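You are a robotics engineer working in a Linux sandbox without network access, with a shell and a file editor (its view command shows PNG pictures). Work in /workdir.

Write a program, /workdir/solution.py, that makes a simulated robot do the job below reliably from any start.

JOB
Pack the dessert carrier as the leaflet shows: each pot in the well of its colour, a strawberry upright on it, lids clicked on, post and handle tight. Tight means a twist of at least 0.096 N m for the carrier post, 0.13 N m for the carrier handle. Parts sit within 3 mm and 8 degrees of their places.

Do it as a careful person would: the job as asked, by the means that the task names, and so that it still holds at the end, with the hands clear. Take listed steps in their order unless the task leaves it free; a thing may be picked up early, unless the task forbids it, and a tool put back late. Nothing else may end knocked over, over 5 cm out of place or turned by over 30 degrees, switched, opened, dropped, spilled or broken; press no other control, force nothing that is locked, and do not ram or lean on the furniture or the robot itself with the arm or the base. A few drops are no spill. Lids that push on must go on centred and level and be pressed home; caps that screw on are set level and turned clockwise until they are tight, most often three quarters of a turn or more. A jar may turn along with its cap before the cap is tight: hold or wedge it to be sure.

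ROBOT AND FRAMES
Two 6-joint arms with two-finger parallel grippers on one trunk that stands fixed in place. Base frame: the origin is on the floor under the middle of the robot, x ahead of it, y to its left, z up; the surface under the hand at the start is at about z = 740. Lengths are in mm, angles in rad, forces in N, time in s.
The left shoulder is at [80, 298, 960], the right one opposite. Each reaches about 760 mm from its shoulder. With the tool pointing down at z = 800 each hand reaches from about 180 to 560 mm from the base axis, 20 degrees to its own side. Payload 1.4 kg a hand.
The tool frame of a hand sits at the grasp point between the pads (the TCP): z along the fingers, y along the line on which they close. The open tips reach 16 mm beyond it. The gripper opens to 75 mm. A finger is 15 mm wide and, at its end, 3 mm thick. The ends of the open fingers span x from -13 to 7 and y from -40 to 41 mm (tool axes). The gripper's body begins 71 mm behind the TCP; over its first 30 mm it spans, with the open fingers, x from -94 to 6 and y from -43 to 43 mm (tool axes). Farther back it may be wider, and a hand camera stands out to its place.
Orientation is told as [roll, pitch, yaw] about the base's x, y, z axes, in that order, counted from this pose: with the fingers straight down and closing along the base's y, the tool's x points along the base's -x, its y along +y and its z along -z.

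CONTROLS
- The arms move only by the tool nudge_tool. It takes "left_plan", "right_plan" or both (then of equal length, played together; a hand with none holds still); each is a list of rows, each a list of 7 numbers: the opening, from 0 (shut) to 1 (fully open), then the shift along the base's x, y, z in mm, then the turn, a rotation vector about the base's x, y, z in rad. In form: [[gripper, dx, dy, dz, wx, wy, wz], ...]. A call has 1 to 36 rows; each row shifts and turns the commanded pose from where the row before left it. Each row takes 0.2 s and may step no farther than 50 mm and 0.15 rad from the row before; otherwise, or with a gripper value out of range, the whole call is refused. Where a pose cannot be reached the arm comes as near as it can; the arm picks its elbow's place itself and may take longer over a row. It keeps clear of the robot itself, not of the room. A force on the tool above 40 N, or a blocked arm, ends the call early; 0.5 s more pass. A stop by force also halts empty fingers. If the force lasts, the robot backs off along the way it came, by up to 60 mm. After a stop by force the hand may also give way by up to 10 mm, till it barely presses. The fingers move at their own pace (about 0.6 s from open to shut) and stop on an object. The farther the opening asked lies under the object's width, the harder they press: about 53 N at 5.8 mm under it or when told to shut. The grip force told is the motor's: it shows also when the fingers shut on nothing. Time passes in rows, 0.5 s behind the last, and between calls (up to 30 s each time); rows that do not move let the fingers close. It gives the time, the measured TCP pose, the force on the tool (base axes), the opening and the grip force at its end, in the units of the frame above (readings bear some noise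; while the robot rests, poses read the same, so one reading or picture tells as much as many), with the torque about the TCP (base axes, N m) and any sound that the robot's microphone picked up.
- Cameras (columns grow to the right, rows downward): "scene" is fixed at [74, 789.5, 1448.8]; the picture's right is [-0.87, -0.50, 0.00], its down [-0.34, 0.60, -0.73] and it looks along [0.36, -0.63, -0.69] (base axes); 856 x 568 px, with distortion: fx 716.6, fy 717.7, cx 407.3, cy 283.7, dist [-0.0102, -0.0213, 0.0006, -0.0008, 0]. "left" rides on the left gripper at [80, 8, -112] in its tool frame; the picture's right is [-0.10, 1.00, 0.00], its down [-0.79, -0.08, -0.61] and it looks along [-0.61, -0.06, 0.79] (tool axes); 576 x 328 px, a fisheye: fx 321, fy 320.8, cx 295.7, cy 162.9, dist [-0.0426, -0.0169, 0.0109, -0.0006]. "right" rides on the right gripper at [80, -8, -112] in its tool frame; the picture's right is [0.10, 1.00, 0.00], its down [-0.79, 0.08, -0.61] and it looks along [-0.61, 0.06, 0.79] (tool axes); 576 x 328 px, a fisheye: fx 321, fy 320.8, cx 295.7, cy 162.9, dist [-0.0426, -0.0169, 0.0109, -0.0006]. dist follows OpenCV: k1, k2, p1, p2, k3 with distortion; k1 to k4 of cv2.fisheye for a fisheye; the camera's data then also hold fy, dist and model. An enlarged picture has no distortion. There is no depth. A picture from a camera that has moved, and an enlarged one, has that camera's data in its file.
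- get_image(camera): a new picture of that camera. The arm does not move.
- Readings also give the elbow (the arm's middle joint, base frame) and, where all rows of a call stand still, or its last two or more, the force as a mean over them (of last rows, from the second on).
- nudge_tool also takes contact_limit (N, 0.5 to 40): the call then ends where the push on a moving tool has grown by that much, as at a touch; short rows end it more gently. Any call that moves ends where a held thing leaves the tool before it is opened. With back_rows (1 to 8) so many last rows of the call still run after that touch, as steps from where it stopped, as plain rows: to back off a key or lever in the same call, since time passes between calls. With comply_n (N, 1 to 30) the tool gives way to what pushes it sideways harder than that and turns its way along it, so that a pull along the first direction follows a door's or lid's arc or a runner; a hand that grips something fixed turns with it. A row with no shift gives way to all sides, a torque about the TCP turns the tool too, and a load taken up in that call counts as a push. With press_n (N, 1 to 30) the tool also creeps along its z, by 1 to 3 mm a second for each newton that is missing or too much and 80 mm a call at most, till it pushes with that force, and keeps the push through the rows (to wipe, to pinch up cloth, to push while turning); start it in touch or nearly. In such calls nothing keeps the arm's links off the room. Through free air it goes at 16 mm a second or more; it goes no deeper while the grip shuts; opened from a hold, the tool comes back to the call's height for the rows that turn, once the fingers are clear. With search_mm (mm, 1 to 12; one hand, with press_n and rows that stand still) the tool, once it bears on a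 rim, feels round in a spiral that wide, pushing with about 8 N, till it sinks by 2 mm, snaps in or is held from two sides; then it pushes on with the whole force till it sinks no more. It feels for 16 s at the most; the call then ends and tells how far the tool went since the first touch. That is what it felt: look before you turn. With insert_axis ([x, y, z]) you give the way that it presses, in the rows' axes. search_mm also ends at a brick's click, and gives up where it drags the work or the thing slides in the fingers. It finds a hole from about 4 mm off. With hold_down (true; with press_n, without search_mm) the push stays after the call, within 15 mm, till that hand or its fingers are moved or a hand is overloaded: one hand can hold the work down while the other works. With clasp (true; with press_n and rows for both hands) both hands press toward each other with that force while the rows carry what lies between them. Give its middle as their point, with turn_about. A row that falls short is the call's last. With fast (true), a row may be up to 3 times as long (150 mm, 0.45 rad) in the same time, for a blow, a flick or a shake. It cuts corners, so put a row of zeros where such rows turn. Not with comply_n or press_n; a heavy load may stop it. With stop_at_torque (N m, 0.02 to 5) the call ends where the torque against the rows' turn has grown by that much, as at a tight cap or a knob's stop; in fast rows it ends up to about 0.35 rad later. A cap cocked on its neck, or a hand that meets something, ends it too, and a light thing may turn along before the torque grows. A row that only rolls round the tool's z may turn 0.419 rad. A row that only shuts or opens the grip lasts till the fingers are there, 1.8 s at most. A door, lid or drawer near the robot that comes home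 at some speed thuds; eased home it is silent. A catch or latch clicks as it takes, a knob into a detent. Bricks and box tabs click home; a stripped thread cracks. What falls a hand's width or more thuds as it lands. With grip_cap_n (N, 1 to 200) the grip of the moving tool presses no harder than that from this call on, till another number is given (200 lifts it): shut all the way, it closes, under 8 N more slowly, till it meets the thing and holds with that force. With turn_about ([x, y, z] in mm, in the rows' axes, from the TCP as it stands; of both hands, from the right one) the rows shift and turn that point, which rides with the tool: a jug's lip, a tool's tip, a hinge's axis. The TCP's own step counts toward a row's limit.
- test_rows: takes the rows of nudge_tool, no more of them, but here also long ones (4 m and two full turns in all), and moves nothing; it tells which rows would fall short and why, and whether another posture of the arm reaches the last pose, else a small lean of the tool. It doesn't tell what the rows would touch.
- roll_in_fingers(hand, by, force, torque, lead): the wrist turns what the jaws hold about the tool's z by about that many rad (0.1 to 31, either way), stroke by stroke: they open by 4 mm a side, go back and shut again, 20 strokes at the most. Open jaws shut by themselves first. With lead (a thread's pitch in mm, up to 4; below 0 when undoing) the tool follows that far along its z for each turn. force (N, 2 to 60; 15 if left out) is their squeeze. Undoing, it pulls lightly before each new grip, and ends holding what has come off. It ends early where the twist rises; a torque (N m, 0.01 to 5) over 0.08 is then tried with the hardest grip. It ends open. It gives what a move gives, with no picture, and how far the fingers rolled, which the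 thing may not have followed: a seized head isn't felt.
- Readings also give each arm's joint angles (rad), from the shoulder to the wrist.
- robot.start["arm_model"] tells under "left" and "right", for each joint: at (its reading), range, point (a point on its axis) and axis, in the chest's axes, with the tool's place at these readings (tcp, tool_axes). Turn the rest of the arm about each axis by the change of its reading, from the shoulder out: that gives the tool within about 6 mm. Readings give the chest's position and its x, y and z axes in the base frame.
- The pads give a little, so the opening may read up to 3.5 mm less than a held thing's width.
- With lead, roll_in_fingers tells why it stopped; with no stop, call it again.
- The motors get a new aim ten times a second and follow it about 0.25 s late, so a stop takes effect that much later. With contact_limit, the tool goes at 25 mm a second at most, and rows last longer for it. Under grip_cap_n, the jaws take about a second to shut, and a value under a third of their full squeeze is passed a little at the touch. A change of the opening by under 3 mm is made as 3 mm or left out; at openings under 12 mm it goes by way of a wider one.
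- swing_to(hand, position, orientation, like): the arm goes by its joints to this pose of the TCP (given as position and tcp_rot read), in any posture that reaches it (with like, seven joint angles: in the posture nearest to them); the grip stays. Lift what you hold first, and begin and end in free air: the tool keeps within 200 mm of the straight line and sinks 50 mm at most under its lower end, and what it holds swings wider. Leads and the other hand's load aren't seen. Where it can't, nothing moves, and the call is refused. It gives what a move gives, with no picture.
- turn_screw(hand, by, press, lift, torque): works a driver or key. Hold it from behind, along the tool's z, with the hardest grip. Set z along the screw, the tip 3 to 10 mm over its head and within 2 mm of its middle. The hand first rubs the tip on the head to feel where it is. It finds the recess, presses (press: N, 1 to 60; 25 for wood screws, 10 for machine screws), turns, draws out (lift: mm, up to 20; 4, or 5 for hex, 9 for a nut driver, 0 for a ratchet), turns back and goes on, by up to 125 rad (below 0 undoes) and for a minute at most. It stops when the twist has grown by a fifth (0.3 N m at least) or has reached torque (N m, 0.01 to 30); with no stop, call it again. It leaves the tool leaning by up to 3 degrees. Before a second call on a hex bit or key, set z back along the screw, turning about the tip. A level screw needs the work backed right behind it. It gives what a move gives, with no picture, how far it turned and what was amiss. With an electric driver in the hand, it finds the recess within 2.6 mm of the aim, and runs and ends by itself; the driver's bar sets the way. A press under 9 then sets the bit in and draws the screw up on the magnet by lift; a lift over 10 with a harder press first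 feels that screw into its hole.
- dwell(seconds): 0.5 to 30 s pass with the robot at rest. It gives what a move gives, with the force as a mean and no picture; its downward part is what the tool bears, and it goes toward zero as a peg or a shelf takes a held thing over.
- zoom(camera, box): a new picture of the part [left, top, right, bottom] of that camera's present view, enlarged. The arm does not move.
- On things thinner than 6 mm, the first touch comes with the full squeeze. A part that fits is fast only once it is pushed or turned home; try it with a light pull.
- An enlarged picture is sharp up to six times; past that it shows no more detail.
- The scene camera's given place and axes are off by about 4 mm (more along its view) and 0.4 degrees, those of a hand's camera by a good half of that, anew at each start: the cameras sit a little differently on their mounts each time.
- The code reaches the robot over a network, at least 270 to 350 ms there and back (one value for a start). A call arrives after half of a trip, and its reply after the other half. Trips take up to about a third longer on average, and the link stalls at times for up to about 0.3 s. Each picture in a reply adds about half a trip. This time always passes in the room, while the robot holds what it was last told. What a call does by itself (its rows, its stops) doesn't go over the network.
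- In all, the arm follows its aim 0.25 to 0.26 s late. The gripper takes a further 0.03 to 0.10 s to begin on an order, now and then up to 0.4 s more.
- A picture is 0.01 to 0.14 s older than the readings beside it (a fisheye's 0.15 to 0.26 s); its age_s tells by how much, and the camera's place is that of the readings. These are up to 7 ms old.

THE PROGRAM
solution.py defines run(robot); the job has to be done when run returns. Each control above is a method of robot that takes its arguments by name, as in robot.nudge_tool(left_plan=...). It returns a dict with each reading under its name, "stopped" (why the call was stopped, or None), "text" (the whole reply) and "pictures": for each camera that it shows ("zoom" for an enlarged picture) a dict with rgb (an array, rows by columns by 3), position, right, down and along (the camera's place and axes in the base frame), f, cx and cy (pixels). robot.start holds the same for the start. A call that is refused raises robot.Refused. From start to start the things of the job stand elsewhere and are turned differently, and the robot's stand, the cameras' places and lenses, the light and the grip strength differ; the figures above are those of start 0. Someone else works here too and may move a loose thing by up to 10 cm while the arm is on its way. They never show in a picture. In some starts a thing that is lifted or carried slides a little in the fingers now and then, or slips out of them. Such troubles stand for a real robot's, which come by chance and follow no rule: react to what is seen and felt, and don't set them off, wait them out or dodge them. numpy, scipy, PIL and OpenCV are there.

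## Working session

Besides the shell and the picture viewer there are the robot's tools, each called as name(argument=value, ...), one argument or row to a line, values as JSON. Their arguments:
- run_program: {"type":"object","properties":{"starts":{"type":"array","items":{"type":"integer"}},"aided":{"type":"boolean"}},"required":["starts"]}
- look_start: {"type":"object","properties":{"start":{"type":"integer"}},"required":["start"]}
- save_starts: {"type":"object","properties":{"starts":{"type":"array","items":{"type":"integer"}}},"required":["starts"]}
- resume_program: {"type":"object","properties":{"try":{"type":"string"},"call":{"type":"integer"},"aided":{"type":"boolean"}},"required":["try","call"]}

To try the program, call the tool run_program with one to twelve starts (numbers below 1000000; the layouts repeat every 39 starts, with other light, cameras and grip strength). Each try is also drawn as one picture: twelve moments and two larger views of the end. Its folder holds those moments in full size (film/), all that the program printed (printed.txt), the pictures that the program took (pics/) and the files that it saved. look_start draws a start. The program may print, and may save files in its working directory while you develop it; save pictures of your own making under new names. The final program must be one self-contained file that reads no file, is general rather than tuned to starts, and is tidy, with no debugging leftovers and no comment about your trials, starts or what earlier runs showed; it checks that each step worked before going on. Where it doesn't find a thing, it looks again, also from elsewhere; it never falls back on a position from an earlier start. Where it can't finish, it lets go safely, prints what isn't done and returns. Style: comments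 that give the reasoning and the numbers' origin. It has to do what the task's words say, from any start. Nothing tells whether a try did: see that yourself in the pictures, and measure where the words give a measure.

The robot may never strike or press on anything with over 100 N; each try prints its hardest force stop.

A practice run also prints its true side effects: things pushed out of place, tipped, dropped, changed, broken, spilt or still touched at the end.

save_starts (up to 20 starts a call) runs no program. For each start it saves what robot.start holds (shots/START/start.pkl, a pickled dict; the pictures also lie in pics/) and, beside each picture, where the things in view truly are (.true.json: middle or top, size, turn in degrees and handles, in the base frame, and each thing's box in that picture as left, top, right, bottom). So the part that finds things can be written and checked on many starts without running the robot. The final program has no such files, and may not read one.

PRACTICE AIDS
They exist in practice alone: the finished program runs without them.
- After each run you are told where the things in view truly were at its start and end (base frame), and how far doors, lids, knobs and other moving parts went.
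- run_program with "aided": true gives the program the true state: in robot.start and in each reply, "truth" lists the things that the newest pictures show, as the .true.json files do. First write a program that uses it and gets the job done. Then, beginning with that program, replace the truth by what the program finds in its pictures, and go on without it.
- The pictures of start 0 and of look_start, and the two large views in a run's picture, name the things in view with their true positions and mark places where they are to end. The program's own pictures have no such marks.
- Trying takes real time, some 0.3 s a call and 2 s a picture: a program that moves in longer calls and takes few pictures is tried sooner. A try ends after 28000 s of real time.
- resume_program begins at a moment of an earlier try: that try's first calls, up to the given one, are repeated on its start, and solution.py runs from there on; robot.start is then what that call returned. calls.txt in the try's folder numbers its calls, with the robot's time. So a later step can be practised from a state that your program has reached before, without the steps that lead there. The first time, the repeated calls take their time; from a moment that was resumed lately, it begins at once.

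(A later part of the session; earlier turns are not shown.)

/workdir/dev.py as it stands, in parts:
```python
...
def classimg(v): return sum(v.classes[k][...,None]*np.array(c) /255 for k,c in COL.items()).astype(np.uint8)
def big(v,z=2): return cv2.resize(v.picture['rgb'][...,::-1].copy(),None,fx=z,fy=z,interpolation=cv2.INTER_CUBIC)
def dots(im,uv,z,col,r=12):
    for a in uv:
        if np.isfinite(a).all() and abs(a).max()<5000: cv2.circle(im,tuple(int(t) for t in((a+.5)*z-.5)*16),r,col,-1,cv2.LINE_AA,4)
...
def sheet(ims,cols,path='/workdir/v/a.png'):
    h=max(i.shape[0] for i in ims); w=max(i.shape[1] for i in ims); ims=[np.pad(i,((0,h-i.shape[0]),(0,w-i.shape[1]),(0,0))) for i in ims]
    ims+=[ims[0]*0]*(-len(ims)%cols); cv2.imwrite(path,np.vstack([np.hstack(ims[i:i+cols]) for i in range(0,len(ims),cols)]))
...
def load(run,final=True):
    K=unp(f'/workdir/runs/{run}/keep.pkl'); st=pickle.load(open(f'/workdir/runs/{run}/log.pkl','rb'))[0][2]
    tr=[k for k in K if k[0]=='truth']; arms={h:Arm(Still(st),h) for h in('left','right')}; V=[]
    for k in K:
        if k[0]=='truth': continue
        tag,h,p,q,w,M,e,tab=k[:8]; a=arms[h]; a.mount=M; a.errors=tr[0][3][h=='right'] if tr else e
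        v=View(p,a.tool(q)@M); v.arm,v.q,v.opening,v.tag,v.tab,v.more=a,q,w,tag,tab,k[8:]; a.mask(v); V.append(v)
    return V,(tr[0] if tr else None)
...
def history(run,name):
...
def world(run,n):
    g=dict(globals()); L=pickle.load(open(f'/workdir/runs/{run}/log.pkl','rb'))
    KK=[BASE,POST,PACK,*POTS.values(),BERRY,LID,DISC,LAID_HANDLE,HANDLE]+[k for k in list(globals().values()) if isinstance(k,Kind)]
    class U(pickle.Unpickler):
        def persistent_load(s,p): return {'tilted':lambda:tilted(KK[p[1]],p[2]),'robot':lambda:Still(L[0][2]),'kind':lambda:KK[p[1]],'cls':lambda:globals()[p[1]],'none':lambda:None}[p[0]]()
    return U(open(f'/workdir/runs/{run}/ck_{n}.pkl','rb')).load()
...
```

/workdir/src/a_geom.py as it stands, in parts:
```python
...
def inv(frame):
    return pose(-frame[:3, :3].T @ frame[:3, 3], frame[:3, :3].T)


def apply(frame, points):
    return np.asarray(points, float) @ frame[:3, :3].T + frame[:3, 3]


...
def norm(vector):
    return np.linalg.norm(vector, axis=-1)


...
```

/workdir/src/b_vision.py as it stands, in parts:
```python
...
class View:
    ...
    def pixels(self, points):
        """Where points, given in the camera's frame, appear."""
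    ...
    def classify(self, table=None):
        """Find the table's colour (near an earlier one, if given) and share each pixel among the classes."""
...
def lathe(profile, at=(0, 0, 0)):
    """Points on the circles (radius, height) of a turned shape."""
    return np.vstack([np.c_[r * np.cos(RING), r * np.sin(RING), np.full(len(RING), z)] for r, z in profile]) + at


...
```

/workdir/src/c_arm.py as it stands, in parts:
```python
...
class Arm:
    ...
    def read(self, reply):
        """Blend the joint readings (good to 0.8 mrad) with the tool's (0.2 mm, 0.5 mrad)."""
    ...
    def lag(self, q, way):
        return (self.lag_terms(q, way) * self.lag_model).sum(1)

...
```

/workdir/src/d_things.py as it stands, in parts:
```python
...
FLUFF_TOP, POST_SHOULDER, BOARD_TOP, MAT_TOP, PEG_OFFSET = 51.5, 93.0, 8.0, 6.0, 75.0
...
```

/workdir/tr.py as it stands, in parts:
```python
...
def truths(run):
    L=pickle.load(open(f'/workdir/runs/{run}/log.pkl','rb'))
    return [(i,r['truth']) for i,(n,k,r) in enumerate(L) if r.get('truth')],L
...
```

```bash
cd /workdir && python3 - <<'E'
import pickle
L=pickle.load(open('/workdir/runs/031_start212/log.pkl','rb'))
for i in range(1186,1191): r=L[i][2]; print(i,L[i][0],{k:v for k,v in L[i][1].items() if 'plan' not in k},r.get('right_force'),r.get('right_width'),r.get('right_position'),r.get('right_gripper_force'))
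E
cat > t_d4.py <<'E'
exec(open('dev.py').read())
V,_=load('031_start212'); ims=[]
for v in V:
    if 'held brown' in v.tag and int(v.tag.split()[0]) in (425,432,511,453):
        v.classify(v.tab); im=big(v,2); fr,seen,before=v.more
        for i,P,uv,n,c in seen: dots(im,uv,2,(0,0,255),20)
        dots(im,v.pixels(apply(inv(v.arm.mount)@fr,lathe([(24.9,FLUFF_TOP)]))),2,(0,255,0))
        ims+=[im[100:560,300:900],cv2.resize(classimg(v),None,fx=2,fy=2)[100:560,300:900]]; print(v.tag)
sheet(ims[:6],2)
E
python3 t_d4.py
```

```text
1186 nudge_tool {} [-1.3, -1.0, 0.9] 42.2 [337.4, -154.2, 778.4] 0.1
1187 nudge_tool {} [0.0, -0.1, -0.5] 42.2 [336.9, -153.7, 778.7] 0.1
1188 nudge_tool {'grip_cap_n': 40} [0.4, -0.8, 0.4] 19.2 [337.0, -153.2, 779.1] 40.4
1189 swing_to {'hand': 'right', 'position': [336.7829293466502, -153.15829060693846, 778.747206295645], 'orientation': [0.012437547692532108, -0.36034119632498274, 0.17423582227785717], 'like': [0.499, 0.33, 0.0, 2.337, 0.129, 1.672, 0.305]} [-0.4, 0.3, -0.5] 19.2 [337.0, -153.2, 779.1] 34.2
1190 nudge_tool {} [0.6, 0.5, -0.5] 19.2 [337.0, -153.3, 779.1] 34.5
425 held brown pot
432 held brown pot
453 held brown pot
511 held brown pot
```

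View /workdir/v/a.png

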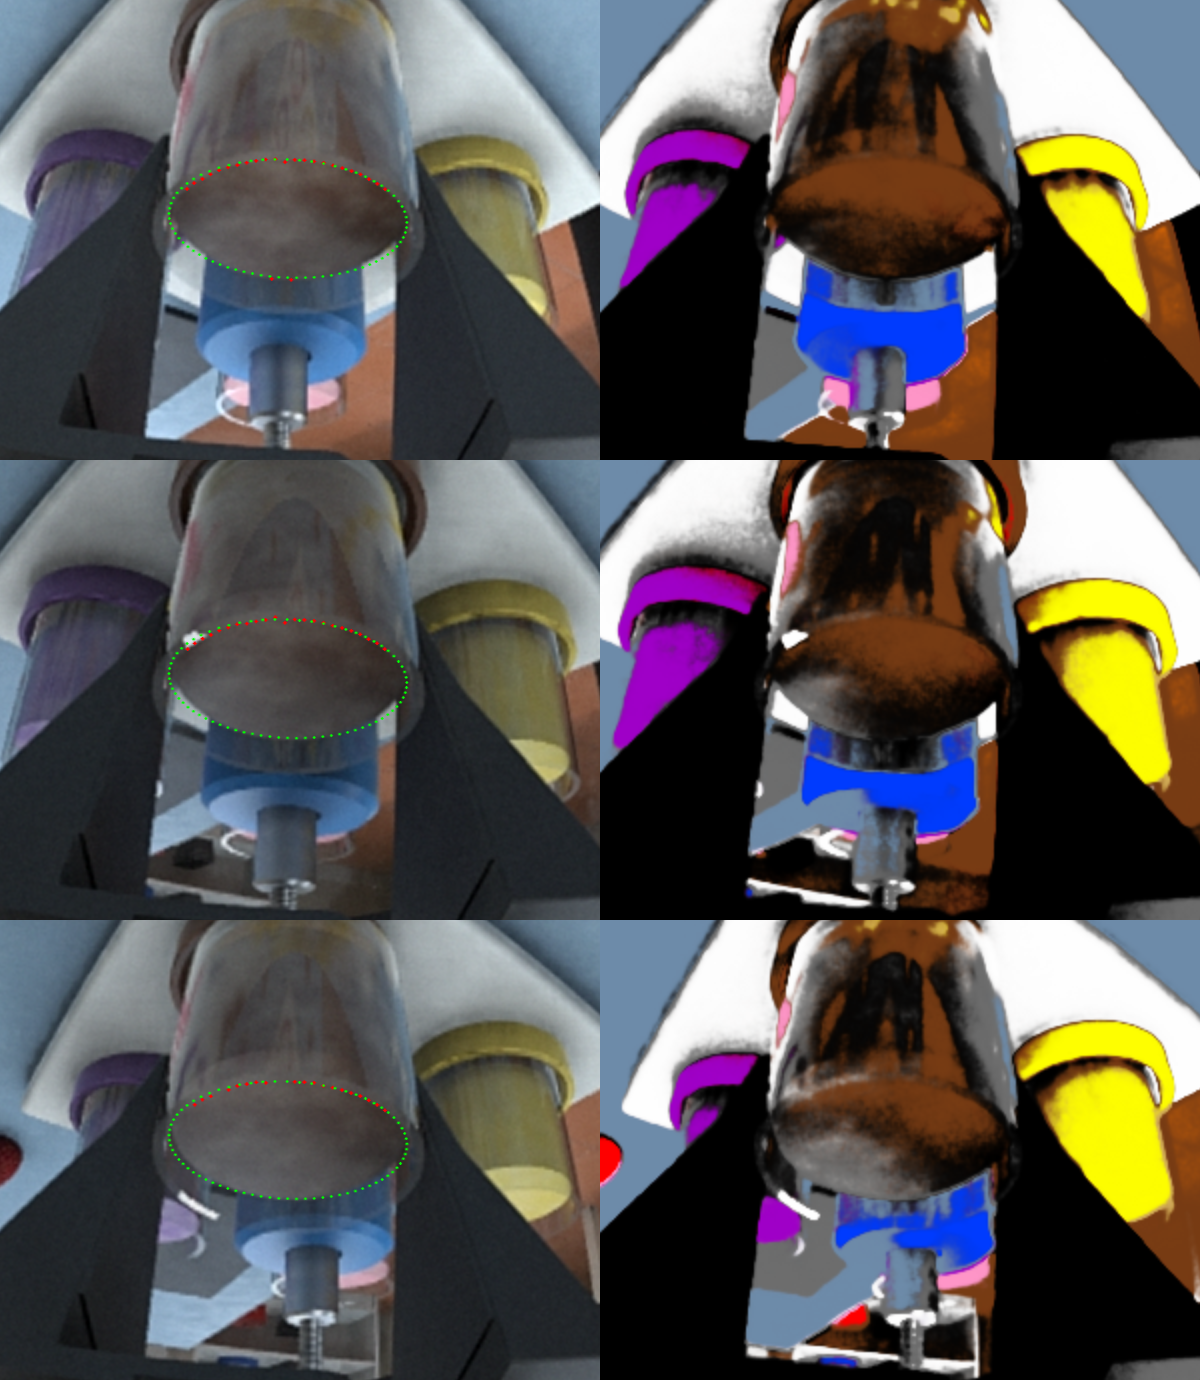

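```bash
cd /workdir && sed -n '95,290p' src/b_vision.py
```

```text
                    hue = ((colour[0] - a) ** 2 + (colour[1] - b) ** 2) / np.float32(spread ** 2)
                    best = np.minimum(best, hue + 100 * (colour[2] - colour[2].clip(low, high)) ** 2)
            scores[name] = 1 / (1 + best / 4) ** 4
        total = sum(scores.values()) + 1e-4
        self.classes = {name: (255 * score / total).astype(np.uint8) for name, score in scores.items()}
        return self

    def share(self, names, uv):
        """How far the colour at some pixels is one of the named ones, from 0 to 1."""
        image, maps = sum(self.classes[name] for name in names), uv.reshape(-1, *uv.shape[-2:]).astype(np.float32)
        return cv2.remap(image, maps, None, cv2.INTER_LINEAR).reshape(uv.shape[:-1]) / np.float32(255)


# ------------------------------------------------------------------ outlines

RING = np.linspace(0, 2 * np.pi, 72, endpoint=False)


def lathe(profile, at=(0, 0, 0)):
    """Points on the circles (radius, height) of a turned shape."""
    return np.vstack([np.c_[r * np.cos(RING), r * np.sin(RING), np.full(len(RING), z)] for r, z in profile]) + at


def rounded_box(half, radius, at):
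    arc = np.linspace(0, np.pi / 2, 4)
    corner = np.array([[np.cos(a) * np.cos(b), np.cos(a) * np.sin(b), np.sin(a)] for a in arc for b in arc])
    corner = corner * radius + np.array(half) - radius
    return np.vstack([corner * sign for sign in itertools.product((1, -1), repeat=3)]) + at


def seen_from(eye, points, target):
    """Pinhole picture of points from eye, looking at target; its axes are right-handed like a camera's."""
    along = (target - eye) / norm(target - eye)
    right = np.cross([0.31, 0.9, 0.13], along)
    right /= norm(right)
    rays = points - eye
    flat = np.c_[rays @ right, rays @ np.cross(along, right)]
    return (1000 * flat / np.maximum(rays @ along, 1)[:, None]).astype(np.float32)


def within(polygon, points, margin=0.0):
    """Which points lie inside a convex polygon, or less than margin outside it."""
    hull = cv2.convexHull(polygon)[:, 0]
    edge = np.roll(hull, -1, axis=0) - hull
    normal = np.c_[edge[:, 1], -edge[:, 0]] / np.maximum(norm(edge), 1e-9)[:, None]
    return ((points @ normal.T - (hull * normal).sum(1)) < margin).all(1)


class Body:
    """A convex piece of a thing; its silhouette has the colours `inside` on one side, `outside` on the other.

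    Where it is `faint`, a mere step in shade counts as an edge too, if less. With no colours
    given, it is a mirror that looks darker than what lies behind it, or has another hue.
    """

    def __init__(self, points, inside=None, outside=None, count=60, faint=False):
        self.points, self.inside, self.outside, self.count, self.faint = points, inside, outside, count, faint

    def outline(self, eye):
        """Points on the silhouette and directions along it (clockwise in the picture)."""
        flat = seen_from(eye, self.points, self.points.mean(0))
        first = cv2.convexHull(flat, returnPoints=False)[:, 0]
        second = np.roll(first, -1)
        length = norm(flat[second] - flat[first])
        ends = np.cumsum(length)
        marks = (np.arange(self.count) + 0.5) * ends[-1] / self.count
        k = np.searchsorted(ends, marks)
        step = self.points[second[k]] - self.points[first[k]]
        return self.points[second[k]] - step * ((ends[k] - marks) / length[k])[:, None], step

    def covers(self, eye, points, margin=8.0):
        target = self.points.mean(0)
        return within(seen_from(eye, self.points, target), seen_from(eye, points, target), margin)


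class Hole(Body):
    """What shows through a stack of circles; `inside` is the colour seen through them."""

    def outline(self, eye):
        circles = self.points.reshape(-1, len(RING), 3)
        flat = seen_from(eye, self.points, self.points.mean(0)).reshape(len(circles), -1, 2)
        points, steps = [], []
        for k, circle in enumerate(circles):
            keep = np.arange(len(RING)) % max(1, len(RING) // self.count) == 0
            for other in set(range(len(circles))) - {k}:
                keep &= within(flat[other], flat[k])
            turn = np.sign(cv2.contourArea(flat[k], oriented=True))
            points.append(circle[keep])
            steps.append(turn * (np.roll(circle, -1, axis=0) - np.roll(circle, 1, axis=0))[keep])
        return np.vstack(points), np.vstack(steps)


class Rim(Body):
    """The near third of a circular edge round the z axis, which shows inside a thing's silhouette."""

    def outline(self, eye):
        points, steps = super().outline(eye)
        near = points[:, :2] @ eye[:2] > 0.5 * norm(eye[:2]) * norm(points[:, :2])
        return points[near], steps[near]


def find_edges(view, uv, normal, body, reach):
    """Along each outward normal: the offset of the step between the body's colours, and how clear it is."""
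    pace = 0.5 if reach < 10 else 1.0
    side = int(round(2.0 / pace))
    offsets = np.arange(-reach - 3, reach + 3 + pace / 2, pace)
    line = uv[:, None] + normal[:, None] * offsets[None, :, None]
    along = normal[:, None, ::-1] * [-1, 1]
    lines = np.stack([line - along, line, line + along])
    colours = view.colours(lines).mean(0)
    if body.inside or body.outside:
        inner = view.share(body.inside, lines).mean(0) if body.inside else None
        outer = view.share(body.outside, lines).mean(0) if body.outside else None
        inner, outer = 1 - outer if inner is None else inner, 1 - inner if outer is None else outer
        if body.faint:
            inner, outer = (inner, np.maximum(outer, 0.4)) if body.inside else (np.maximum(inner, 0.4), outer)
        step = np.roll(inner, side, axis=1) * np.roll(outer, -side, axis=1)
    else:
        shade = log_colour(colours, view.table)
        red, blue, level = np.roll(shade, -side, axis=2) - np.roll(shade, side, axis=2)
        step = np.clip(5 * (np.maximum(level, 0) + 1.5 * np.hypot(red, blue)), 0, 1)
    change = gaussian_filter1d(colours, 0.6 / pace, axis=1, order=1) / pace
    slope = norm(change) / view.table.mean()
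    score = step * np.minimum(slope, 0.08) * np.exp(-0.5 * (offsets / reach) ** 2) * (abs(offsets) <= reach)
    row, k = np.arange(len(uv)), score.argmax(1).clip(3, len(offsets) - 4)
    clear = step[row, k] * (slope[row, k] > 0.02)
    # The edge lies where the colour changes fastest from the one side's to the other's.
    far = (k + 2 * side).clip(0, len(offsets) - 1), (k - 2 * side).clip(0, len(offsets) - 1)
    rate = (change * (colours[row, far[0]] - colours[row, far[1]])[:, None]).sum(-1)
    for _ in range(side + 1):
        k = (k + np.argmax([rate[row, k - 1], rate[row, k], rate[row, k + 1]], axis=0) - 1).clip(1, len(offsets) - 2)
    before, peak, after = rate[row, k - 1], rate[row, k], rate[row, k + 1]
    found = offsets[k] + pace * np.clip(0.5 * (before - after) / np.minimum(before - 2 * peak + after, -1e-6), -1, 1)
    return found, clear * view.visible(uv + normal * found[:, None])


class Fit:
    """Moves a model until its outlines lie on the pictures' edges.

    place(x) lists (view, the thing's pose in the camera's frame, bodies, screens); screens are
    bodies in the thing's frame that hide what lies behind them. x stays near zero within `spread`.
    """

    def __init__(self, place, spread, reaches=(10, 5, 3, 2)):
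        self.place, self.x, spread = place, np.zeros(len(spread)), np.array(spread, float)
        self.support, self.count, self.score, self.cover = 0.0, 0, -np.inf, np.diag(spread ** 2)
        for reach in reaches:
            self.measure(reach)
            if sum(len(seen[1]) for seen in self.seen) < 6:
                return
            clear = np.concatenate([seen[4] for seen in self.seen])
            for scale in (reach / 2, reach / 4, max(0.5, reach / 6)):
                miss = self.misses(self.x)
                slopes = np.stack([(self.misses(self.x + 1e-3 * d) - miss) * 1e3 for d in np.diag(spread)], 1)
                # Neighbouring edge points err alike, so each counts as if it were good to 1.5 px only.
                weight = clear / (1 + (miss / scale) ** 2) ** 2 / 1.5 ** 2
                normal = slopes.T * weight @ slopes + np.eye(len(spread))
                self.x -= spread * np.linalg.solve(normal, slopes.T @ (weight * miss) + self.x / spread)
        self.cover = np.linalg.inv(normal) * np.outer(spread, spread)
        miss = self.misses(self.x)
        self.count = int((abs(miss) < 1.3).sum())
        self.support = self.count / max(self.expected, 1)
        # For weighing rival fits: close edges count for it, missing ones and a far stray from the start against it.
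        self.score = np.exp(-miss ** 2 / 2).sum() - 0.3 * self.expected - 0.3 * ((self.x / spread) ** 2).sum()

    def measure(self, reach):
        self.seen, self.expected = [], 0
        for index, (view, frame, bodies, screens) in enumerate(self.place(self.x)):
            eye = inv(frame)[:3, 3]
            for body in bodies:
                points, steps = body.outline(eye)
                if not len(points):
                    continue
                uv = view.pixels(apply(frame, points))
                along = view.pixels(apply(frame, points + 0.01 * steps / norm(steps)[:, None])) - uv
                normal = along[:, ::-1] * [1, -1] / np.maximum(norm(along), 1e-9)[:, None]
                keep = view.visible(uv)
                for screen in screens:
                    if screen is not body:
                        keep &= ~screen.covers(eye, points)
                self.expected += keep.sum()
                if keep.any():
                    points, uv, normal = points[keep], uv[keep], normal[keep]
                    found, clear = find_edges(view, uv, normal, body, reach)
                    good = clear > 0.25
                    self.seen.append((index, points[good], (uv + normal * found[:, None])[good], normal[good],
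                                      clear[good]))

    def misses(self, x):
        placed = self.place(x)
        return np.concatenate([((placed[i][0].pixels(apply(placed[i][1], points)) - uv) * normal).sum(1)
                               for i, points, uv, normal, _ in self.seen])
```

```bash
cd /workdir && cat t_b8.py tr.py; python3 - <<'E'
import pickle
L=pickle.load(open('/workdir/runs/031_start34/log.pkl','rb'))
print([t for t in L[400][2]['truth'] if 'berry' in t['name']][:2])
E
```

```text
from tr import *
import re,sys
for s in (4,5,7,11,16,18,21,34):
    run=f'030_start{s}'; T,L=truths(run); T=dict(T); lines=open(f'runs/{run}/dev.txt').read().split('\n'); dip=None; prev=None
    def off(i):
        B=[o for o in T.get(i,[]) if 'small' in o['name'] and o['centre'][2]>815]; P=[o for o in T.get(i,[]) if 'pot' in o['name'] and o['centre'][2]>780]
        return [(np.array(b['centre'])-p['centre'],b,p) for b in B for p in P if np.linalg.norm(np.array(b['centre'][:2])-p['centre'][:2])<12]
    for l in lines:
        w=l.split()
        if len(w)>1 and w[1]=='dip': dip=int(w[0]); dl=l
        if len(w)>2 and w[1:3]==['grip','strawberry']: sq=w[3:5]
        if len(w)>2 and w[1]=='CHECK' and w[2]=='strawberry':
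            a=off(dip); b=off(int(w[0])); pre=off(dip-2)
            a=[x for x in a if not any(np.allclose(x[1]['centre'],y[1]['centre']) for y in pre)]
            if a:
                c=min(b,key=lambda x:np.linalg.norm(np.array(x[1]['centre'])-a[0][1]['centre']),default=None)
                f=lambda s:np.array(s[s.rindex('[' ,0,s.index(']',s.index(']')+1 if 'dip' in s else 0))+1:].split(']')[0].split(),float)[:3].round(1)
                print(s,w[0],'dip',f(dl),'true',a[0][0]-[0,0,37],'t',a[0][1]['tilt'],'after',c and c[0][:2],'check',f(l)[:2],sq)
import pickle,numpy as np
def truths(run):
    L=pickle.load(open(f'/workdir/runs/{run}/log.pkl','rb'))
    return [(i,r['truth']) for i,(n,k,r) in enumerate(L) if r.get('truth')],L
if __name__=='__main__':
    import sys
    T,L=truths(sys.argv[1]); a,b=int(sys.argv[3]),int(sys.argv[4]); last={}
    for i,t in T:
        if a<=i<=b:
            for o in t:
                if sys.argv[2] in o['name']:
                    k=(o['name'],tuple(np.round(o['centre'])),o.get('tilt'))
                    if k not in last: last[k]=1; print(i,o['name'],o['centre'],o.get('yaw'),o.get('tilt'))
[{'name': 'strawberry fluff pot', 'centre': [352.0, 48.0, 785.0], 'size': [54.0, 54.0, 60.0], 'yaw': 16.0, 'tilt': 0, 'foot_top_z': [755.0, 815.0]}, {'name': 'small strawberry', 'centre': [357.0, -50.0, 822.0], 'size': [27.0, 28.0, 30.0], 'yaw': 163.0, 'tilt': 0, 'foot_top_z': [807.0, 837.0]}]
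```

```bash
cd /workdir && cat > t_d5.py <<'E'
from tr import *
import re,sys,glob
from scipy.spatial.transform import Rotation as R
np.set_printoptions(linewidth=200,suppress=True,precision=1,sign=' ',floatmode='fixed')
def vec(l,k=0): return np.array(re.findall(r'\[([^\]]*)\]',l)[k].split(),float)
S=[]
for run in sorted(glob.glob(f'runs/{sys.argv[1]}_*')):
    run=run[5:]; T,L=truths(run); T=dict(T); lines=open(f'runs/{run}/dev.txt').read().split('\n'); n=0; cen=None
    for l in lines:
        w=l.split()
        if len(w)>1 and w[1]=='centre': cen=l; n+=1
        if len(w)>2 and w[1:3]==['grip','strawberry']: sq=w[4]; n=0
        if len(w)>2 and w[1]=='CHECK' and w[2]=='strawberry':
            i=int(w[0]); c=int(cen.split()[0]); h=[k[:-5] for k in L[i-1][1] if k.endswith('_plan')][0]; r=L[i-2][2]
            ax=R.from_euler('xyz',r[h+'_tcp_rot']).as_matrix()@np.diag([-1,1,-1]); x=ax[:2,0]/np.linalg.norm(ax[:2,0]); M=np.array([x,[x[1],-x[0]]]); tcp=np.array(r[h+'_position'])
            def off(i):
                B=[o for o in T.get(i,[]) if 'small' in o['name'] and o['centre'][2]>812]; P=[o for o in T.get(i,[]) if 'pot' in o['name'] and o['centre'][2]>780]
                if not B or not P: return np.full(4,np.nan)
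                b=min(B,key=lambda o:np.linalg.norm(o['centre']-tcp)); p=min(P,key=lambda o:np.linalg.norm(np.array(o['centre'])-b['centre'])); d=np.array(b['centre'])-p['centre']
                return np.r_[M@d[:2],d[2]-37,b['tilt']]
            a,b,e=off(c),off(i-2),off(i)
            S.append(np.r_[a,b,e,M@vec(cen)[:2],M@vec(l)[:2]])
            if len(sys.argv)>2: print(run[9:].ljust(3),i,h[0],'n',n,'lean %.2f'%np.arcsin(-ax[2,0]),'sq',sq,'cen',M@vec(cen)[:2],'z%.1f'%vec(cen,1)[2],'true',a,'open',b[:2],'end',e[:2],'chk',M@vec(l)[:2],'BAD'*int(np.linalg.norm(e[:2])>2.4))
S=np.array(S); print(len(S),'mean',np.nanmean(S,0),'\nsd',np.nanstd(S,0)); print('cen err',np.nanmean(S[:,12:14]-S[:,:2],0),np.nanstd(S[:,12:14]-S[:,:2],0),'chk err',np.nanmean(S[:,14:]-S[:,8:10],0),np.nanstd(S[:,14:]-S[:,8:10],0),'move',np.nanmean(S[:,8:10]-S[:,:2],0),np.nanstd(S[:,8:10]-S[:,:2],0))
E
python3 t_d5.py 031 v | sed 's/  */ /g; s/\[ /[/g'
```

```text
1 351 l n 3 lean -0.00 sq 5.0 cen [-0.6 0.0] z-0.1 true [-0.9 0.5 0.0 0.0] open [-0.9 0.5] end [-0.9 0.5] chk [-0.6 0.0] 
1 391 l n 2 lean 0.14 sq 2.0 cen [-0.7 -0.2] z-0.0 true [-1.4 -0.2 0.0 0.0] open [-1.4 -0.2] end [-1.4 -0.2] chk [-0.8 -0.1] 
1 432 l n 2 lean 0.04 sq 1.9 cen [-0.8 0.4] z-1.1 true [-1.4 0.3 0.0 0.0] open [-1.4 0.3] end [-1.4 0.3] chk [-0.8 0.9] 
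1 464 l n 2 lean -0.22 sq 3.3 cen [-0.7 -0.3] z-0.1 true [-0.5 -0.9 0.0 0.0] open [-0.5 -0.9] end [-0.5 -0.9] chk [-1.4 -0.0] 
14 343 l n 1 lean 0.04 sq 1.9 cen [0.3 0.6] z-2.0 true [-0.8 0.5 0.0 0.0] open [-1.7 1.1] end [-1.7 1.1] chk [-0.8 -0.2] 
14 367 l n 2 lean 0.18 sq 3.0 cen [-0.3 0.1] z-0.4 true [-2.1 -0.8 0.0 0.0] open [-1.4 -0.0] end [-1.4 -0.0] chk [-0.2 -0.3] 
14 400 l n 2 lean 0.19 sq 2.5 cen [-0.1 -1.0] z-0.5 true [0.1 -2.2 0.0 0.0] open [-0.8 -1.8] end [-0.8 -1.8] chk [1.7 -0.3] 
14 440 l n 3 lean 0.25 sq 1.9 cen [0.4 -0.2] z-0.3 true [-1.0 -1.0 0.0 0.0] open [-1.0 -1.0] end [-1.0 -1.0] chk [0.5 -0.3] 
195 711 l n 2 lean 0.03 sq 2.2 cen [-0.0 -0.3] z-0.2 true [0.3 0.9 0.0 0.0] open [0.3 0.9] end [0.3 0.9] chk [-0.4 0.2] 
195 755 r n 2 lean 0.25 sq 3.9 cen [0.3 -0.3] z-0.1 true [0.1 -1.0 0.0 0.0] open [0.1 -1.0] end [0.1 -1.0] chk [0.1 -0.2] 
195 804 l n 4 lean 0.41 sq 3.1 cen [-2.6 0.6] z2.0 true [-0.0 1.0 2.0 1.0] open [3.0 0.1] end [3.0 0.1] chk [3.4 -0.4] BAD
195 875 l n 3 lean 0.22 sq 2.1 cen [0.7 -0.2] z-0.3 true [0.9 0.4 0.0 0.0] open [0.9 0.4] end [1.3 -0.6] chk [1.2 -0.3] 
198 367 l n 2 lean 0.14 sq 2.3 cen [0.1 -0.5] z-0.8 true [-1.0 1.0 0.0 0.0] open [-1.0 1.0] end [-1.0 1.0] chk [-0.3 -0.5] 
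198 405 l n 2 lean 0.13 sq 3.6 cen [-0.4 -0.2] z-0.1 true [-0.9 0.5 0.0 1.0] open [-0.9 0.5] end [-0.9 0.5] chk [-0.5 -0.0] 
198 433 l n 2 lean 0.12 sq 2.2 cen [-0.3 0.4] z-0.4 true [-0.9 0.3 0.0 0.0] open [-0.6 1.3] end [-0.6 1.3] chk [-0.6 0.1] 
198 459 l n 1 lean 0.26 sq 3.0 cen [-0.0 0.9] z-1.6 true [-0.4 0.9 0.0 0.0] open [-0.4 0.9] end [-0.4 0.9] chk [-0.5 0.8] 
207 532 l n 1 lean 0.08 sq 3.7 cen [-0.4 0.3] z-1.5 true [-1.3 0.5 0.0 0.0] open [-0.9 -0.4] end [-0.9 -0.4] chk [-0.6 0.3] 
207 560 l n 2 lean 0.31 sq 2.4 cen [-0.1 -0.6] z-0.1 true [0.8 -0.6 1.0 6.0] open [-1.4 -0.2] end [-1.4 -0.2] chk [-1.9 0.3] 
207 587 l n 1 lean 0.18 sq 2.6 cen [-0.7 0.2] z-0.4 true [-0.8 0.6 0.0 0.0] open [-0.8 0.6] end [-0.8 0.6] chk [-0.9 0.3] 
207 664 r n 3 lean 0.32 sq 2.2 cen [-0.0 0.5] z-0.2 true [-0.1 1.0 0.0 0.0] open [-0.1 1.0] end [-0.1 1.0] chk [0.5 1.4] 
208 392 l n 2 lean 0.07 sq 3.2 cen [0.0 -0.6] z-0.4 true [-0.7 -0.7 0.0 0.0] open [-0.7 -0.7] end [-0.7 -0.7] chk [0.0 -0.7] 
208 420 l n 1 lean 0.07 sq 3.3 cen [-0.0 -0.0] z-0.9 true [-0.8 0.6 0.0 0.0] open [-0.8 0.6] end [-0.8 0.6] chk [0.0 0.2] 
208 450 l n 2 lean 0.17 sq 3.7 cen [-0.2 0.2] z-0.2 true [-1.0 0.3 0.0 0.0] open [-1.0 0.3] end [-1.0 0.3] chk [-0.7 0.6] 
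208 479 r n 1 lean 0.33 sq 2.1 cen [-0.4 0.0] z-0.4 true [-0.7 -1.2 0.0 0.0] open [-2.1 -3.7] end [-2.1 -3.7] chk [-1.3 -2.8] BAD
208 543 l n 3 lean 0.18 sq 2.3 cen [-0.0 0.1] z-0.7 true [-1.0 -0.2 0.0 0.0] open [-1.0 -0.2] end [-1.0 -0.2] chk [-0.2 0.1] 
21 408 l n 3 lean 0.23 sq 3.6 cen [-0.1 -0.5] z-0.8 true [-0.8 -1.2 0.0 0.0] open [-3.5 -2.8] end [-3.5 -2.8] chk [-2.3 -1.7] BAD
21 468 r n 2 lean 0.30 sq 1.9 cen [-0.5 -0.4] z-0.6 true [0.0 0.0 0.0 0.0] open [0.0 0.0] end [0.0 0.0] chk [-0.5 -0.0] 
21 505 l n 1 lean 0.11 sq 3.6 cen [0.9 0.4] z-0.8 true [0.0 0.0 0.0 0.0] open [0.0 0.0] end [0.0 0.0] chk [1.2 -0.1] 
21 539 l n 2 lean 0.12 sq 4.3 cen [0.4 -0.4] z-0.3 true [0.0 0.0 0.0 0.0] open [0.0 0.0] end [0.0 0.0] chk [0.1 -0.0] 
21 568 l n 1 lean 0.41 sq 2.0 cen [1.0 0.1] z-0.9 true [-0.2 -1.0 0.0 0.0] open [-0.2 -1.0] end [-0.2 -1.0] chk [1.1 -0.1] 
212 618 l n 4 lean 0.06 sq 3.2 cen [1.0 1.2] z-0.4 true [0.7 1.2 1.0 2.0] open [-3.0 -4.8] end [-3.0 -4.8] chk [4.2 -3.0] BAD
212 685 r n 3 lean 0.07 sq 3.0 cen [0.8 -0.2] z-0.3 true [-0.8 -0.6 0.0 0.0] open [-0.8 -0.6] end [-0.8 -0.6] chk [0.4 -0.1] 
212 721 r n 2 lean 0.09 sq 2.5 cen [-0.4 -0.2] z-0.3 true [-1.0 -0.3 0.0 0.0] open [-3.2 0.0] end [-3.2 0.0] chk [-0.8 -1.7] BAD
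212 784 l n 4 lean 0.26 sq 3.2 cen [-0.5 1.7] z-0.3 true [-1.2 0.8 1.0 6.0] open [-0.2 1.0] end [-0.2 1.0] chk [-1.0 0.9] 
212 915 l n 8 lean 0.47 sq 5.7 cen [1.6 1.5] z-0.8 true [1.9 0.7 1.0 5.0] open [0.7 -7.2] end [-0.6 -6.7] chk [7.2 -1.3] BAD
212 974 r n 2 lean 0.14 sq 3.0 cen [0.4 -0.3] z-0.1 true [-1.0 -0.1 0.0 0.0] open [-1.0 -0.1] end [-1.0 -0.1] chk [-0.1 0.1] 
34 364 l n 2 lean 0.06 sq 2.2 cen [-0.4 0.0] z-0.8 true [-1.3 -0.5 0.0 0.0] open [-3.5 -2.7] end [-3.5 -2.7] chk [-2.8 -2.3] BAD
34 416 r n 1 lean 0.12 sq 7.0 cen [0.6 -0.4] z-0.9 true [0.0 -1.4 0.0 2.0] open [0.7 -2.1] end [0.7 -2.1] chk [0.9 -1.4] 
34 454 l n 1 lean 0.08 sq 2.4 cen [0.3 0.2] z-1.0 true [0.0 0.0 0.0 0.0] open [0.0 0.0] end [0.0 0.0] chk [0.2 -0.1] 
34 479 l n 1 lean 0.10 sq 2.8 cen [-0.4 0.8] z-1.7 true [-0.4 0.9 0.0 0.0] open [-2.1 2.3] end [-2.1 2.3] chk [-2.4 2.6] BAD
34 636 l n 1 lean 0.08 sq 3.5 cen [-0.8 0.7] z-1.1 true [-0.6 0.8 0.0 1.0] open [-3.9 2.2] end [-3.6 3.6] chk [-3.7 2.9] BAD
34 827 l n 1 lean 0.12 sq 4.6 cen [0.3 -0.9] z-0.3 true [-0.1 -1.0 0.0 0.0] open [-0.1 -1.0] end [-0.1 -1.0] chk [0.1 -0.7] 
34 864 l n 2 lean 0.36 sq 5.1 cen [-0.8 0.1] z-0.1 true [-1.0 0.1 0.0 0.0] open [-1.0 0.1] end [-1.0 0.1] chk [-0.6 0.2] 
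5 336 l n 1 lean 0.01 sq 2.9 cen [0.8 -0.4] z-1.9 true [1.0 -0.0 0.0 0.0] open [1.0 -0.0] end [1.0 -0.0] chk [0.7 0.9] 
5 357 l n 1 lean 0.14 sq 4.8 cen [0.6 -0.2] z-1.2 true [-0.8 1.2 0.0 0.0] open [-0.8 1.2] end [-0.8 1.2] chk [-0.1 0.7] 
5 573 l n 1 lean -0.36 sq 3.3 cen [0.1 1.0] z-2.4 true [1.2 0.8 0.0 0.0] open [1.2 0.8] end [1.2 0.8] chk [0.8 0.8] 
46 mean [-0.4 0.0 0.1 0.5 -0.8 -0.3 0.0 0.0 -0.8 -0.3 0.0 0.0 -0.0 0.1 -0.1 -0.1] 
sd [0.8 0.8 0.4 1.4 1.3 1.7 0.0 0.2 1.3 1.7 0.0 0.0 0.7 0.6 1.7 1.1]
cen err [0.4 0.1] [0.8 0.6] chk err [0.7 0.2] [1.6 1.0] move [-0.4 -0.3] [1.2 1.6]
```

```bash
cd /workdir && cat > t_d6.py <<'E'
from tr import *
import sys
np.set_printoptions(linewidth=200,suppress=True,precision=1,sign=' ',floatmode='fixed')
for run,i in [('208',479),('21',408),('212',618),('212',721),('34',364),('34',479),('34',636),('34',454),('1',391),('21',505)]:
    T,L=truths('031_start'+run); T=dict(T); h=[k[:-5] for k in L[i-1][1] if k.endswith('_plan')][0]; tcp=np.array(L[i-2][2][h+'_position']); print(run,i)
    for j in range(i-5,i-1):
        n,k,r=L[j]
        if n!='nudge_tool': continue
        b=min([o for o in T[j] if 'small' in o['name']],key=lambda o:np.linalg.norm(o['centre']-tcp))
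        print('  ',j,len(k[h+'_plan']),round(k[h+'_plan'][0][0]*75),k.get('grip_cap_n'),r[h+'_position']-tcp,(np.array(r[h+'_tcp_rot'])-L[i-2][2][h+'_tcp_rot'])*1e3,'w',r[h+'_width'],r[h+'_gripper_force'],'F',np.array(r[h+'_force']),b['centre'],b['yaw'],b['tilt'])
E
python3 t_d6.py | sed 's/  */ /g; s/\[ /[/g'
```

```text
208 479
 474 5 0 None [-2.0 -0.9 -5.5] [9.0 3.0 -2.0] w 26.4 1.7 F [-1.2 -1.3 2.3] [457.0, 18.0, 822.0] -141.0 0
 476 1 0 None [-0.5 -0.3 -0.6] [2.0 0.0 0.0] w 26.4 1.7 F [-1.9 -0.9 -0.6] [458.0, 19.0, 826.0] -141.0 0
 477 1 33 200.0 [0.0 0.0 0.0] [0.0 0.0 0.0] w 33.3 0.0 F [1.5 0.7 0.3] [459.0, 20.0, 822.0] -141.0 0
21 408
 403 5 0 None [-2.7 1.1 -5.9] [7.0 6.0 -4.0] w 25.5 4.3 F [-0.7 0.7 4.5] [466.0, -1.0, 822.0] -67.0 0
 405 1 0 None [-0.3 0.4 -1.5] [2.0 1.0 0.0] w 25.5 4.2 F [-3.3 2.1 -1.4] [468.0, -2.0, 825.0] -67.0 0
 406 1 33 200.0 [0.0 0.0 0.0] [0.0 0.0 0.0] w 33.3 0.1 F [0.2 -0.8 -0.3] [469.0, -2.0, 822.0] -66.0 0
212 618
 613 3 0 None [-1.9 1.4 -1.1] [-2.0 -2.0 0.0] w 27.7 3.2 F [-0.9 1.0 0.1] [363.0, -47.0, 828.0] -137.0 2
 614 5 0 None [-2.5 1.9 -6.0] [8.0 2.0 -2.0] w 27.6 2.7 F [-3.1 1.2 3.8] [363.0, -46.0, 824.0] -137.0 2
 615 1 0 None [0.4 -0.5 -0.1] [-4.0 -1.0 0.0] w 27.6 2.9 F [-1.1 1.5 -0.3] [365.0, -49.0, 829.0] -137.0 2
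 616 1 33 200.0 [0.0 0.0 0.0] [0.0 0.0 0.0] w 32.6 0.0 F [-1.3 1.2 0.1] [365.0, -49.0, 822.0] -137.0 0
212 721
 716 5 0 None [-1.5 -1.2 -2.1] [-3.0 7.0 0.0] w 26.0 2.0 F [-2.1 -1.2 1.4] [381.0, 47.0, 822.0] -49.0 0
 718 1 0 None [-0.3 -0.4 -0.5] [0.0 2.0 0.0] w 26.0 2.2 F [-2.2 -2.2 -1.2] [382.0, 48.0, 823.0] -49.0 0
 719 1 33 200.0 [0.0 0.0 0.0] [0.0 0.0 0.0] w 33.0 0.0 F [-0.7 -0.1 0.2] [383.0, 49.0, 822.0] -49.0 0
34 364
 359 5 0 None [-0.7 1.7 -1.1] [3.0 6.0 1.0] w 27.4 2.2 F [-2.5 2.0 1.6] [356.0, -46.0, 822.0] 162.0 0
 361 1 0 None [0.1 0.1 -0.1] [0.0 2.0 0.0] w 27.4 1.9 F [0.6 -0.1 -0.2] [357.0, -47.0, 822.0] 162.0 0
 362 1 33 200.0 [0.0 0.0 0.0] [0.0 0.0 0.0] w 32.9 0.0 F [0.4 0.6 -0.6] [357.0, -49.0, 823.0] 163.0 1
34 479
 474 5 0 None [-2.1 1.4 -4.1] [-2.0 5.0 0.0] w 26.2 3.1 F [-1.6 0.8 1.4] [447.0, 52.0, 822.0] 21.0 0
 476 1 0 None [0.3 0.3 -0.9] [2.0 0.0 0.0] w 26.2 2.3 F [-1.5 1.6 0.0] [449.0, 50.0, 825.0] 21.0 0
 477 1 33 200.0 [0.0 0.0 0.0] [0.0 0.0 0.0] w 33.2 0.2 F [-0.9 0.2 -0.8] [449.0, 51.0, 822.0] 21.0 0
34 636
 631 5 0 None [-3.2 1.6 -4.2] [-5.0 12.0 0.0] w 27.2 2.6 F [-1.0 0.7 2.3] [447.0, 52.0, 822.0] -45.0 1
 633 1 0 None [0.2 -0.2 -0.4] [0.0 0.0 0.0] w 27.2 2.4 F [-1.7 0.2 -0.9] [451.0, 50.0, 825.0] -45.0 1
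 634 1 33 200.0 [0.0 0.0 0.0] [0.0 0.0 0.0] w 33.2 0.2 F [-1.7 0.3 -0.7] [450.0, 50.0, 822.0] -45.0 0
34 454
 449 5 0 None [-0.3 0.1 -0.5] [2.0 2.0 -2.0] w 26.2 2.1 F [-0.6 -0.5 2.1] [352.0, 48.0, 822.0] 45.0 0
 451 1 0 None [-0.1 0.0 -0.1] [0.0 2.0 0.0] w 26.2 1.6 F [-0.6 -0.2 0.4] [352.0, 49.0, 822.0] 45.0 0
 452 1 33 200.0 [0.0 0.0 0.0] [0.0 0.0 0.0] w 33.2 0.0 F [0.4 0.7 -0.1] [352.0, 48.0, 822.0] 45.0 0
1 391
 386 5 0 None [-0.5 0.1 -0.7] [0.0 2.0 -1.0] w 28.4 2.3 F [-0.7 0.1 2.2] [315.0, 134.0, 822.0] 16.0 0
 388 1 0 None [-0.5 -0.4 -0.2] [2.0 0.0 -3.0] w 28.4 1.3 F [0.3 -0.3 -0.3] [315.0, 134.0, 822.0] 16.0 0
 389 1 33 200.0 [0.0 0.0 0.0] [0.0 0.0 0.0] w 33.5 0.0 F [0.0 -0.3 0.3] [315.0, 134.0, 822.0] 16.0 0
21 505
 500 5 0 None [-0.4 -0.1 -1.0] [2.0 0.0 0.0] w 27.4 3.9 F [-0.7 1.0 3.6] [370.0, -7.0, 822.0] 110.0 0
 502 1 0 None [-0.1 0.0 -0.2] [0.0 0.0 0.0] w 27.4 3.7 F [-0.7 1.1 1.9] [370.0, -7.0, 822.0] 110.0 0
 503 1 33 200.0 [0.0 0.0 0.0] [0.0 0.0 0.0] w 33.7 0.1 F [-0.3 -0.1 0.0] [371.0, -7.0, 822.0] 110.0 0
```

```bash
cd /workdir && cat > t_d7.py <<'E'
exec(open('dev.py').read())
np.set_printoptions(precision=0)
for run,h,i in [('208','right',479),('21','left',408),('34','left',479),('34','left',636),('212','left',618),('21','left',505)]:
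    a,H=history('031_start'+run,h); H=[x for x in H if i-8<=x[0]<=i-2]; q0=H[-1][2]; print(run,i,np.array2string(q0,precision=2))
    for j,rows,q,w,f,t in H: print('  ',j,len(rows),'cmd',(rows[-1]-q0)*1e3,'q',(q-q0)*1e3,'lag',(rows[-1]-q)*1e3)
    import glob
    ck=max(int(f.split('_')[-1][:-4]) for f in glob.glob(f'runs/031_start{run}/ck_*') if int(f.split('_')[-1][:-4])<i)
    A=world('031_start'+run,ck).arms[h=='right']; print('   mid',A.lag(q0,np.zeros(6))*1e3,'fric',(A.lag(q0,np.ones(6))-A.lag(q0,np.zeros(6)))*1e3)
E
python3 t_d7.py | sed 's/  */ /g; s/\[ /[/g; s/\.//g'
```

```text
208 479 [07 097 093 102 13 -109]
 471 6 cmd [10 -16 -16 53 13 8] q [2 -30 -13 47 2 1] lag [8 13 -3 6 11 7]
 472 6 cmd [-7 -9 56 -30 -12 -6] q [0 -13 17 -4 -1 0] lag [-7 4 39 -25 -12 -6]
 473 3 cmd [3 -23 21 -27 4 3] q [0 -16 17 -7 0 0] lag [3 -8 4 -20 3 3]
 474 5 cmd [3 23 29 -4 4 3] q [0 2 16 -9 0 0] lag [3 21 13 5 4 3]
 476 1 cmd [3 -9 21 -9 4 3] q [0 -2 8 -4 0 0] lag [3 -6 13 -5 4 3]
 477 1 cmd [3 -9 21 -9 4 3] q [0 0 0 0 0 0] lag [3 -9 21 -9 4 3]
 mid [-0 -4 -2 1 -0 0] fric [9 29 15 13 12 7]
21 408 [064 106 08 113 175 082]
 400 3 cmd [-3 -39 40 -14 -2 -2] q [0 -29 30 -11 0 -0] lag [-3 -10 10 -3 -2 -2]
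 401 3 cmd [-3 -39 31 -27 -2 -2] q [0 -29 28 -10 0 -0] lag [-3 -11 3 -17 -2 -2]
 402 3 cmd [-3 -39 29 -29 -2 -2] q [0 -29 18 -10 0 -0] lag [-3 -11 10 -19 -2 -1]
 403 5 cmd [-3 32 25 -9 -1 -2] q [0 1 20 -10 0 -0] lag [-3 31 6 1 -1 -1]
 405 1 cmd [-3 -11 20 -11 -2 -2] q [0 0 6 -4 0 0] lag [-3 -12 14 -8 -2 -2]
 406 1 cmd [-3 -11 20 -11 -2 -2] q [0 0 0 0 0 0] lag [-3 -11 20 -11 -2 -2]
 mid [-0 -6 -3 -3 2 1] fric [9 34 13 10 11 12]
34 479 [058 095 103 111 147 -058]
 471 5 cmd [4 -45 20 29 17 -1] q [-4 -52 8 27 0 -14] lag [8 7 12 2 17 13]
 472 6 cmd [7 -33 82 -40 21 8] q [0 -37 36 -15 4 0] lag [7 4 46 -25 17 8]
 473 3 cmd [-8 -54 45 -37 -8 -7] q [0 -37 33 -20 1 0] lag [-8 -17 13 -17 -8 -7]
 474 5 cmd [-8 6 50 -21 2 -7] q [0 -1 17 -11 1 0] lag [-8 7 32 -10 2 -7]
 476 1 cmd [-8 -18 27 -10 5 -7] q [0 1 1 -4 1 0] lag [-8 -19 26 -6 4 -7]
 477 1 cmd [-8 -18 27 -10 5 -7] q [0 0 0 0 0 0] lag [-8 -18 27 -10 5 -7]
 mid [-4 -19 10 -6 1 -9] fric [9 30 14 11 10 11]
34 636 [057 1 091 118 147 -042]
 629 5 cmd [5 -47 11 39 15 3] q [0 -53 -4 41 2 -4] lag [5 5 16 -1 13 7]
 630 6 cmd [6 -37 94 -41 -3 7] q [0 -37 41 -13 0 1] lag [5 -0 54 -29 -3 6]
 631 5 cmd [-9 1 57 -21 4 -7] q [0 0 18 -5 0 0] lag [-10 1 40 -16 4 -8]
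 633 1 cmd [-9 -25 30 -9 5 -7] q [0 0 0 -1 0 0] lag [-9 -25 30 -7 5 -7]
 634 1 cmd [-9 -25 30 -9 5 -7] q [0 0 0 0 0 0] lag [-9 -25 30 -9 5 -7]
 mid [-4 -19 10 -6 1 -9] fric [9 31 14 11 10 11]
212 618 [078 091 106 113 162 1 ]
 610 5 cmd [0 14 37 -6 3 8] q [1 1 28 -8 3 0] lag [-1 13 9 3 1 8]
 612 5 cmd [1 -63 30 -2 -2 8] q [0 -14 29 -8 0 0] lag [0 -49 0 6 -2 8]
 613 3 cmd [-0 -35 32 -31 -4 8] q [0 -13 27 -16 0 0] lag [-1 -22 4 -15 -4 8]
 614 5 cmd [-0 16 35 -12 2 8] q [0 1 23 -15 3 0] lag [-1 15 12 4 -1 8]
 615 1 cmd [-0 -23 24 -9 -1 8] q [0 1 -1 -3 0 0] lag [-0 -24 25 -5 -1 8]
 616 1 cmd [-0 -23 24 -9 -1 8] q [0 0 0 0 0 0] lag [-0 -23 24 -9 -1 8]
 mid [2 -19 -2 6 -3 11] fric [11 29 11 11 10 11]
21 505 [074 075 137 1 169 145]
 497 6 cmd [-3 -5 22 -7 -9 15] q [0 -21 1 5 -1 0] lag [-3 15 21 -11 -9 15]
 498 3 cmd [-3 -31 2 -10 -2 -2] q [0 -22 1 1 -1 0] lag [-3 -10 2 -10 -2 -2]
 499 3 cmd [-3 -31 2 -12 11 -1] q [0 -22 0 -0 1 0] lag [-3 -10 2 -12 10 -1]
 500 5 cmd [-3 27 8 0 3 -1] q [0 1 1 -0 0 0] lag [-3 26 6 1 3 -1]
 502 1 cmd [-3 -10 3 0 -2 -1] q [0 1 -0 -0 0 0] lag [-3 -11 4 1 -2 -1]
 503 1 cmd [-3 -10 3 0 -2 -1] q [0 0 0 0 0 0] lag [-3 -10 3 0 -2 -1]
 mid [-0 -7 -1 -2 2 1] fric [9 28 13 8 11 12]
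```

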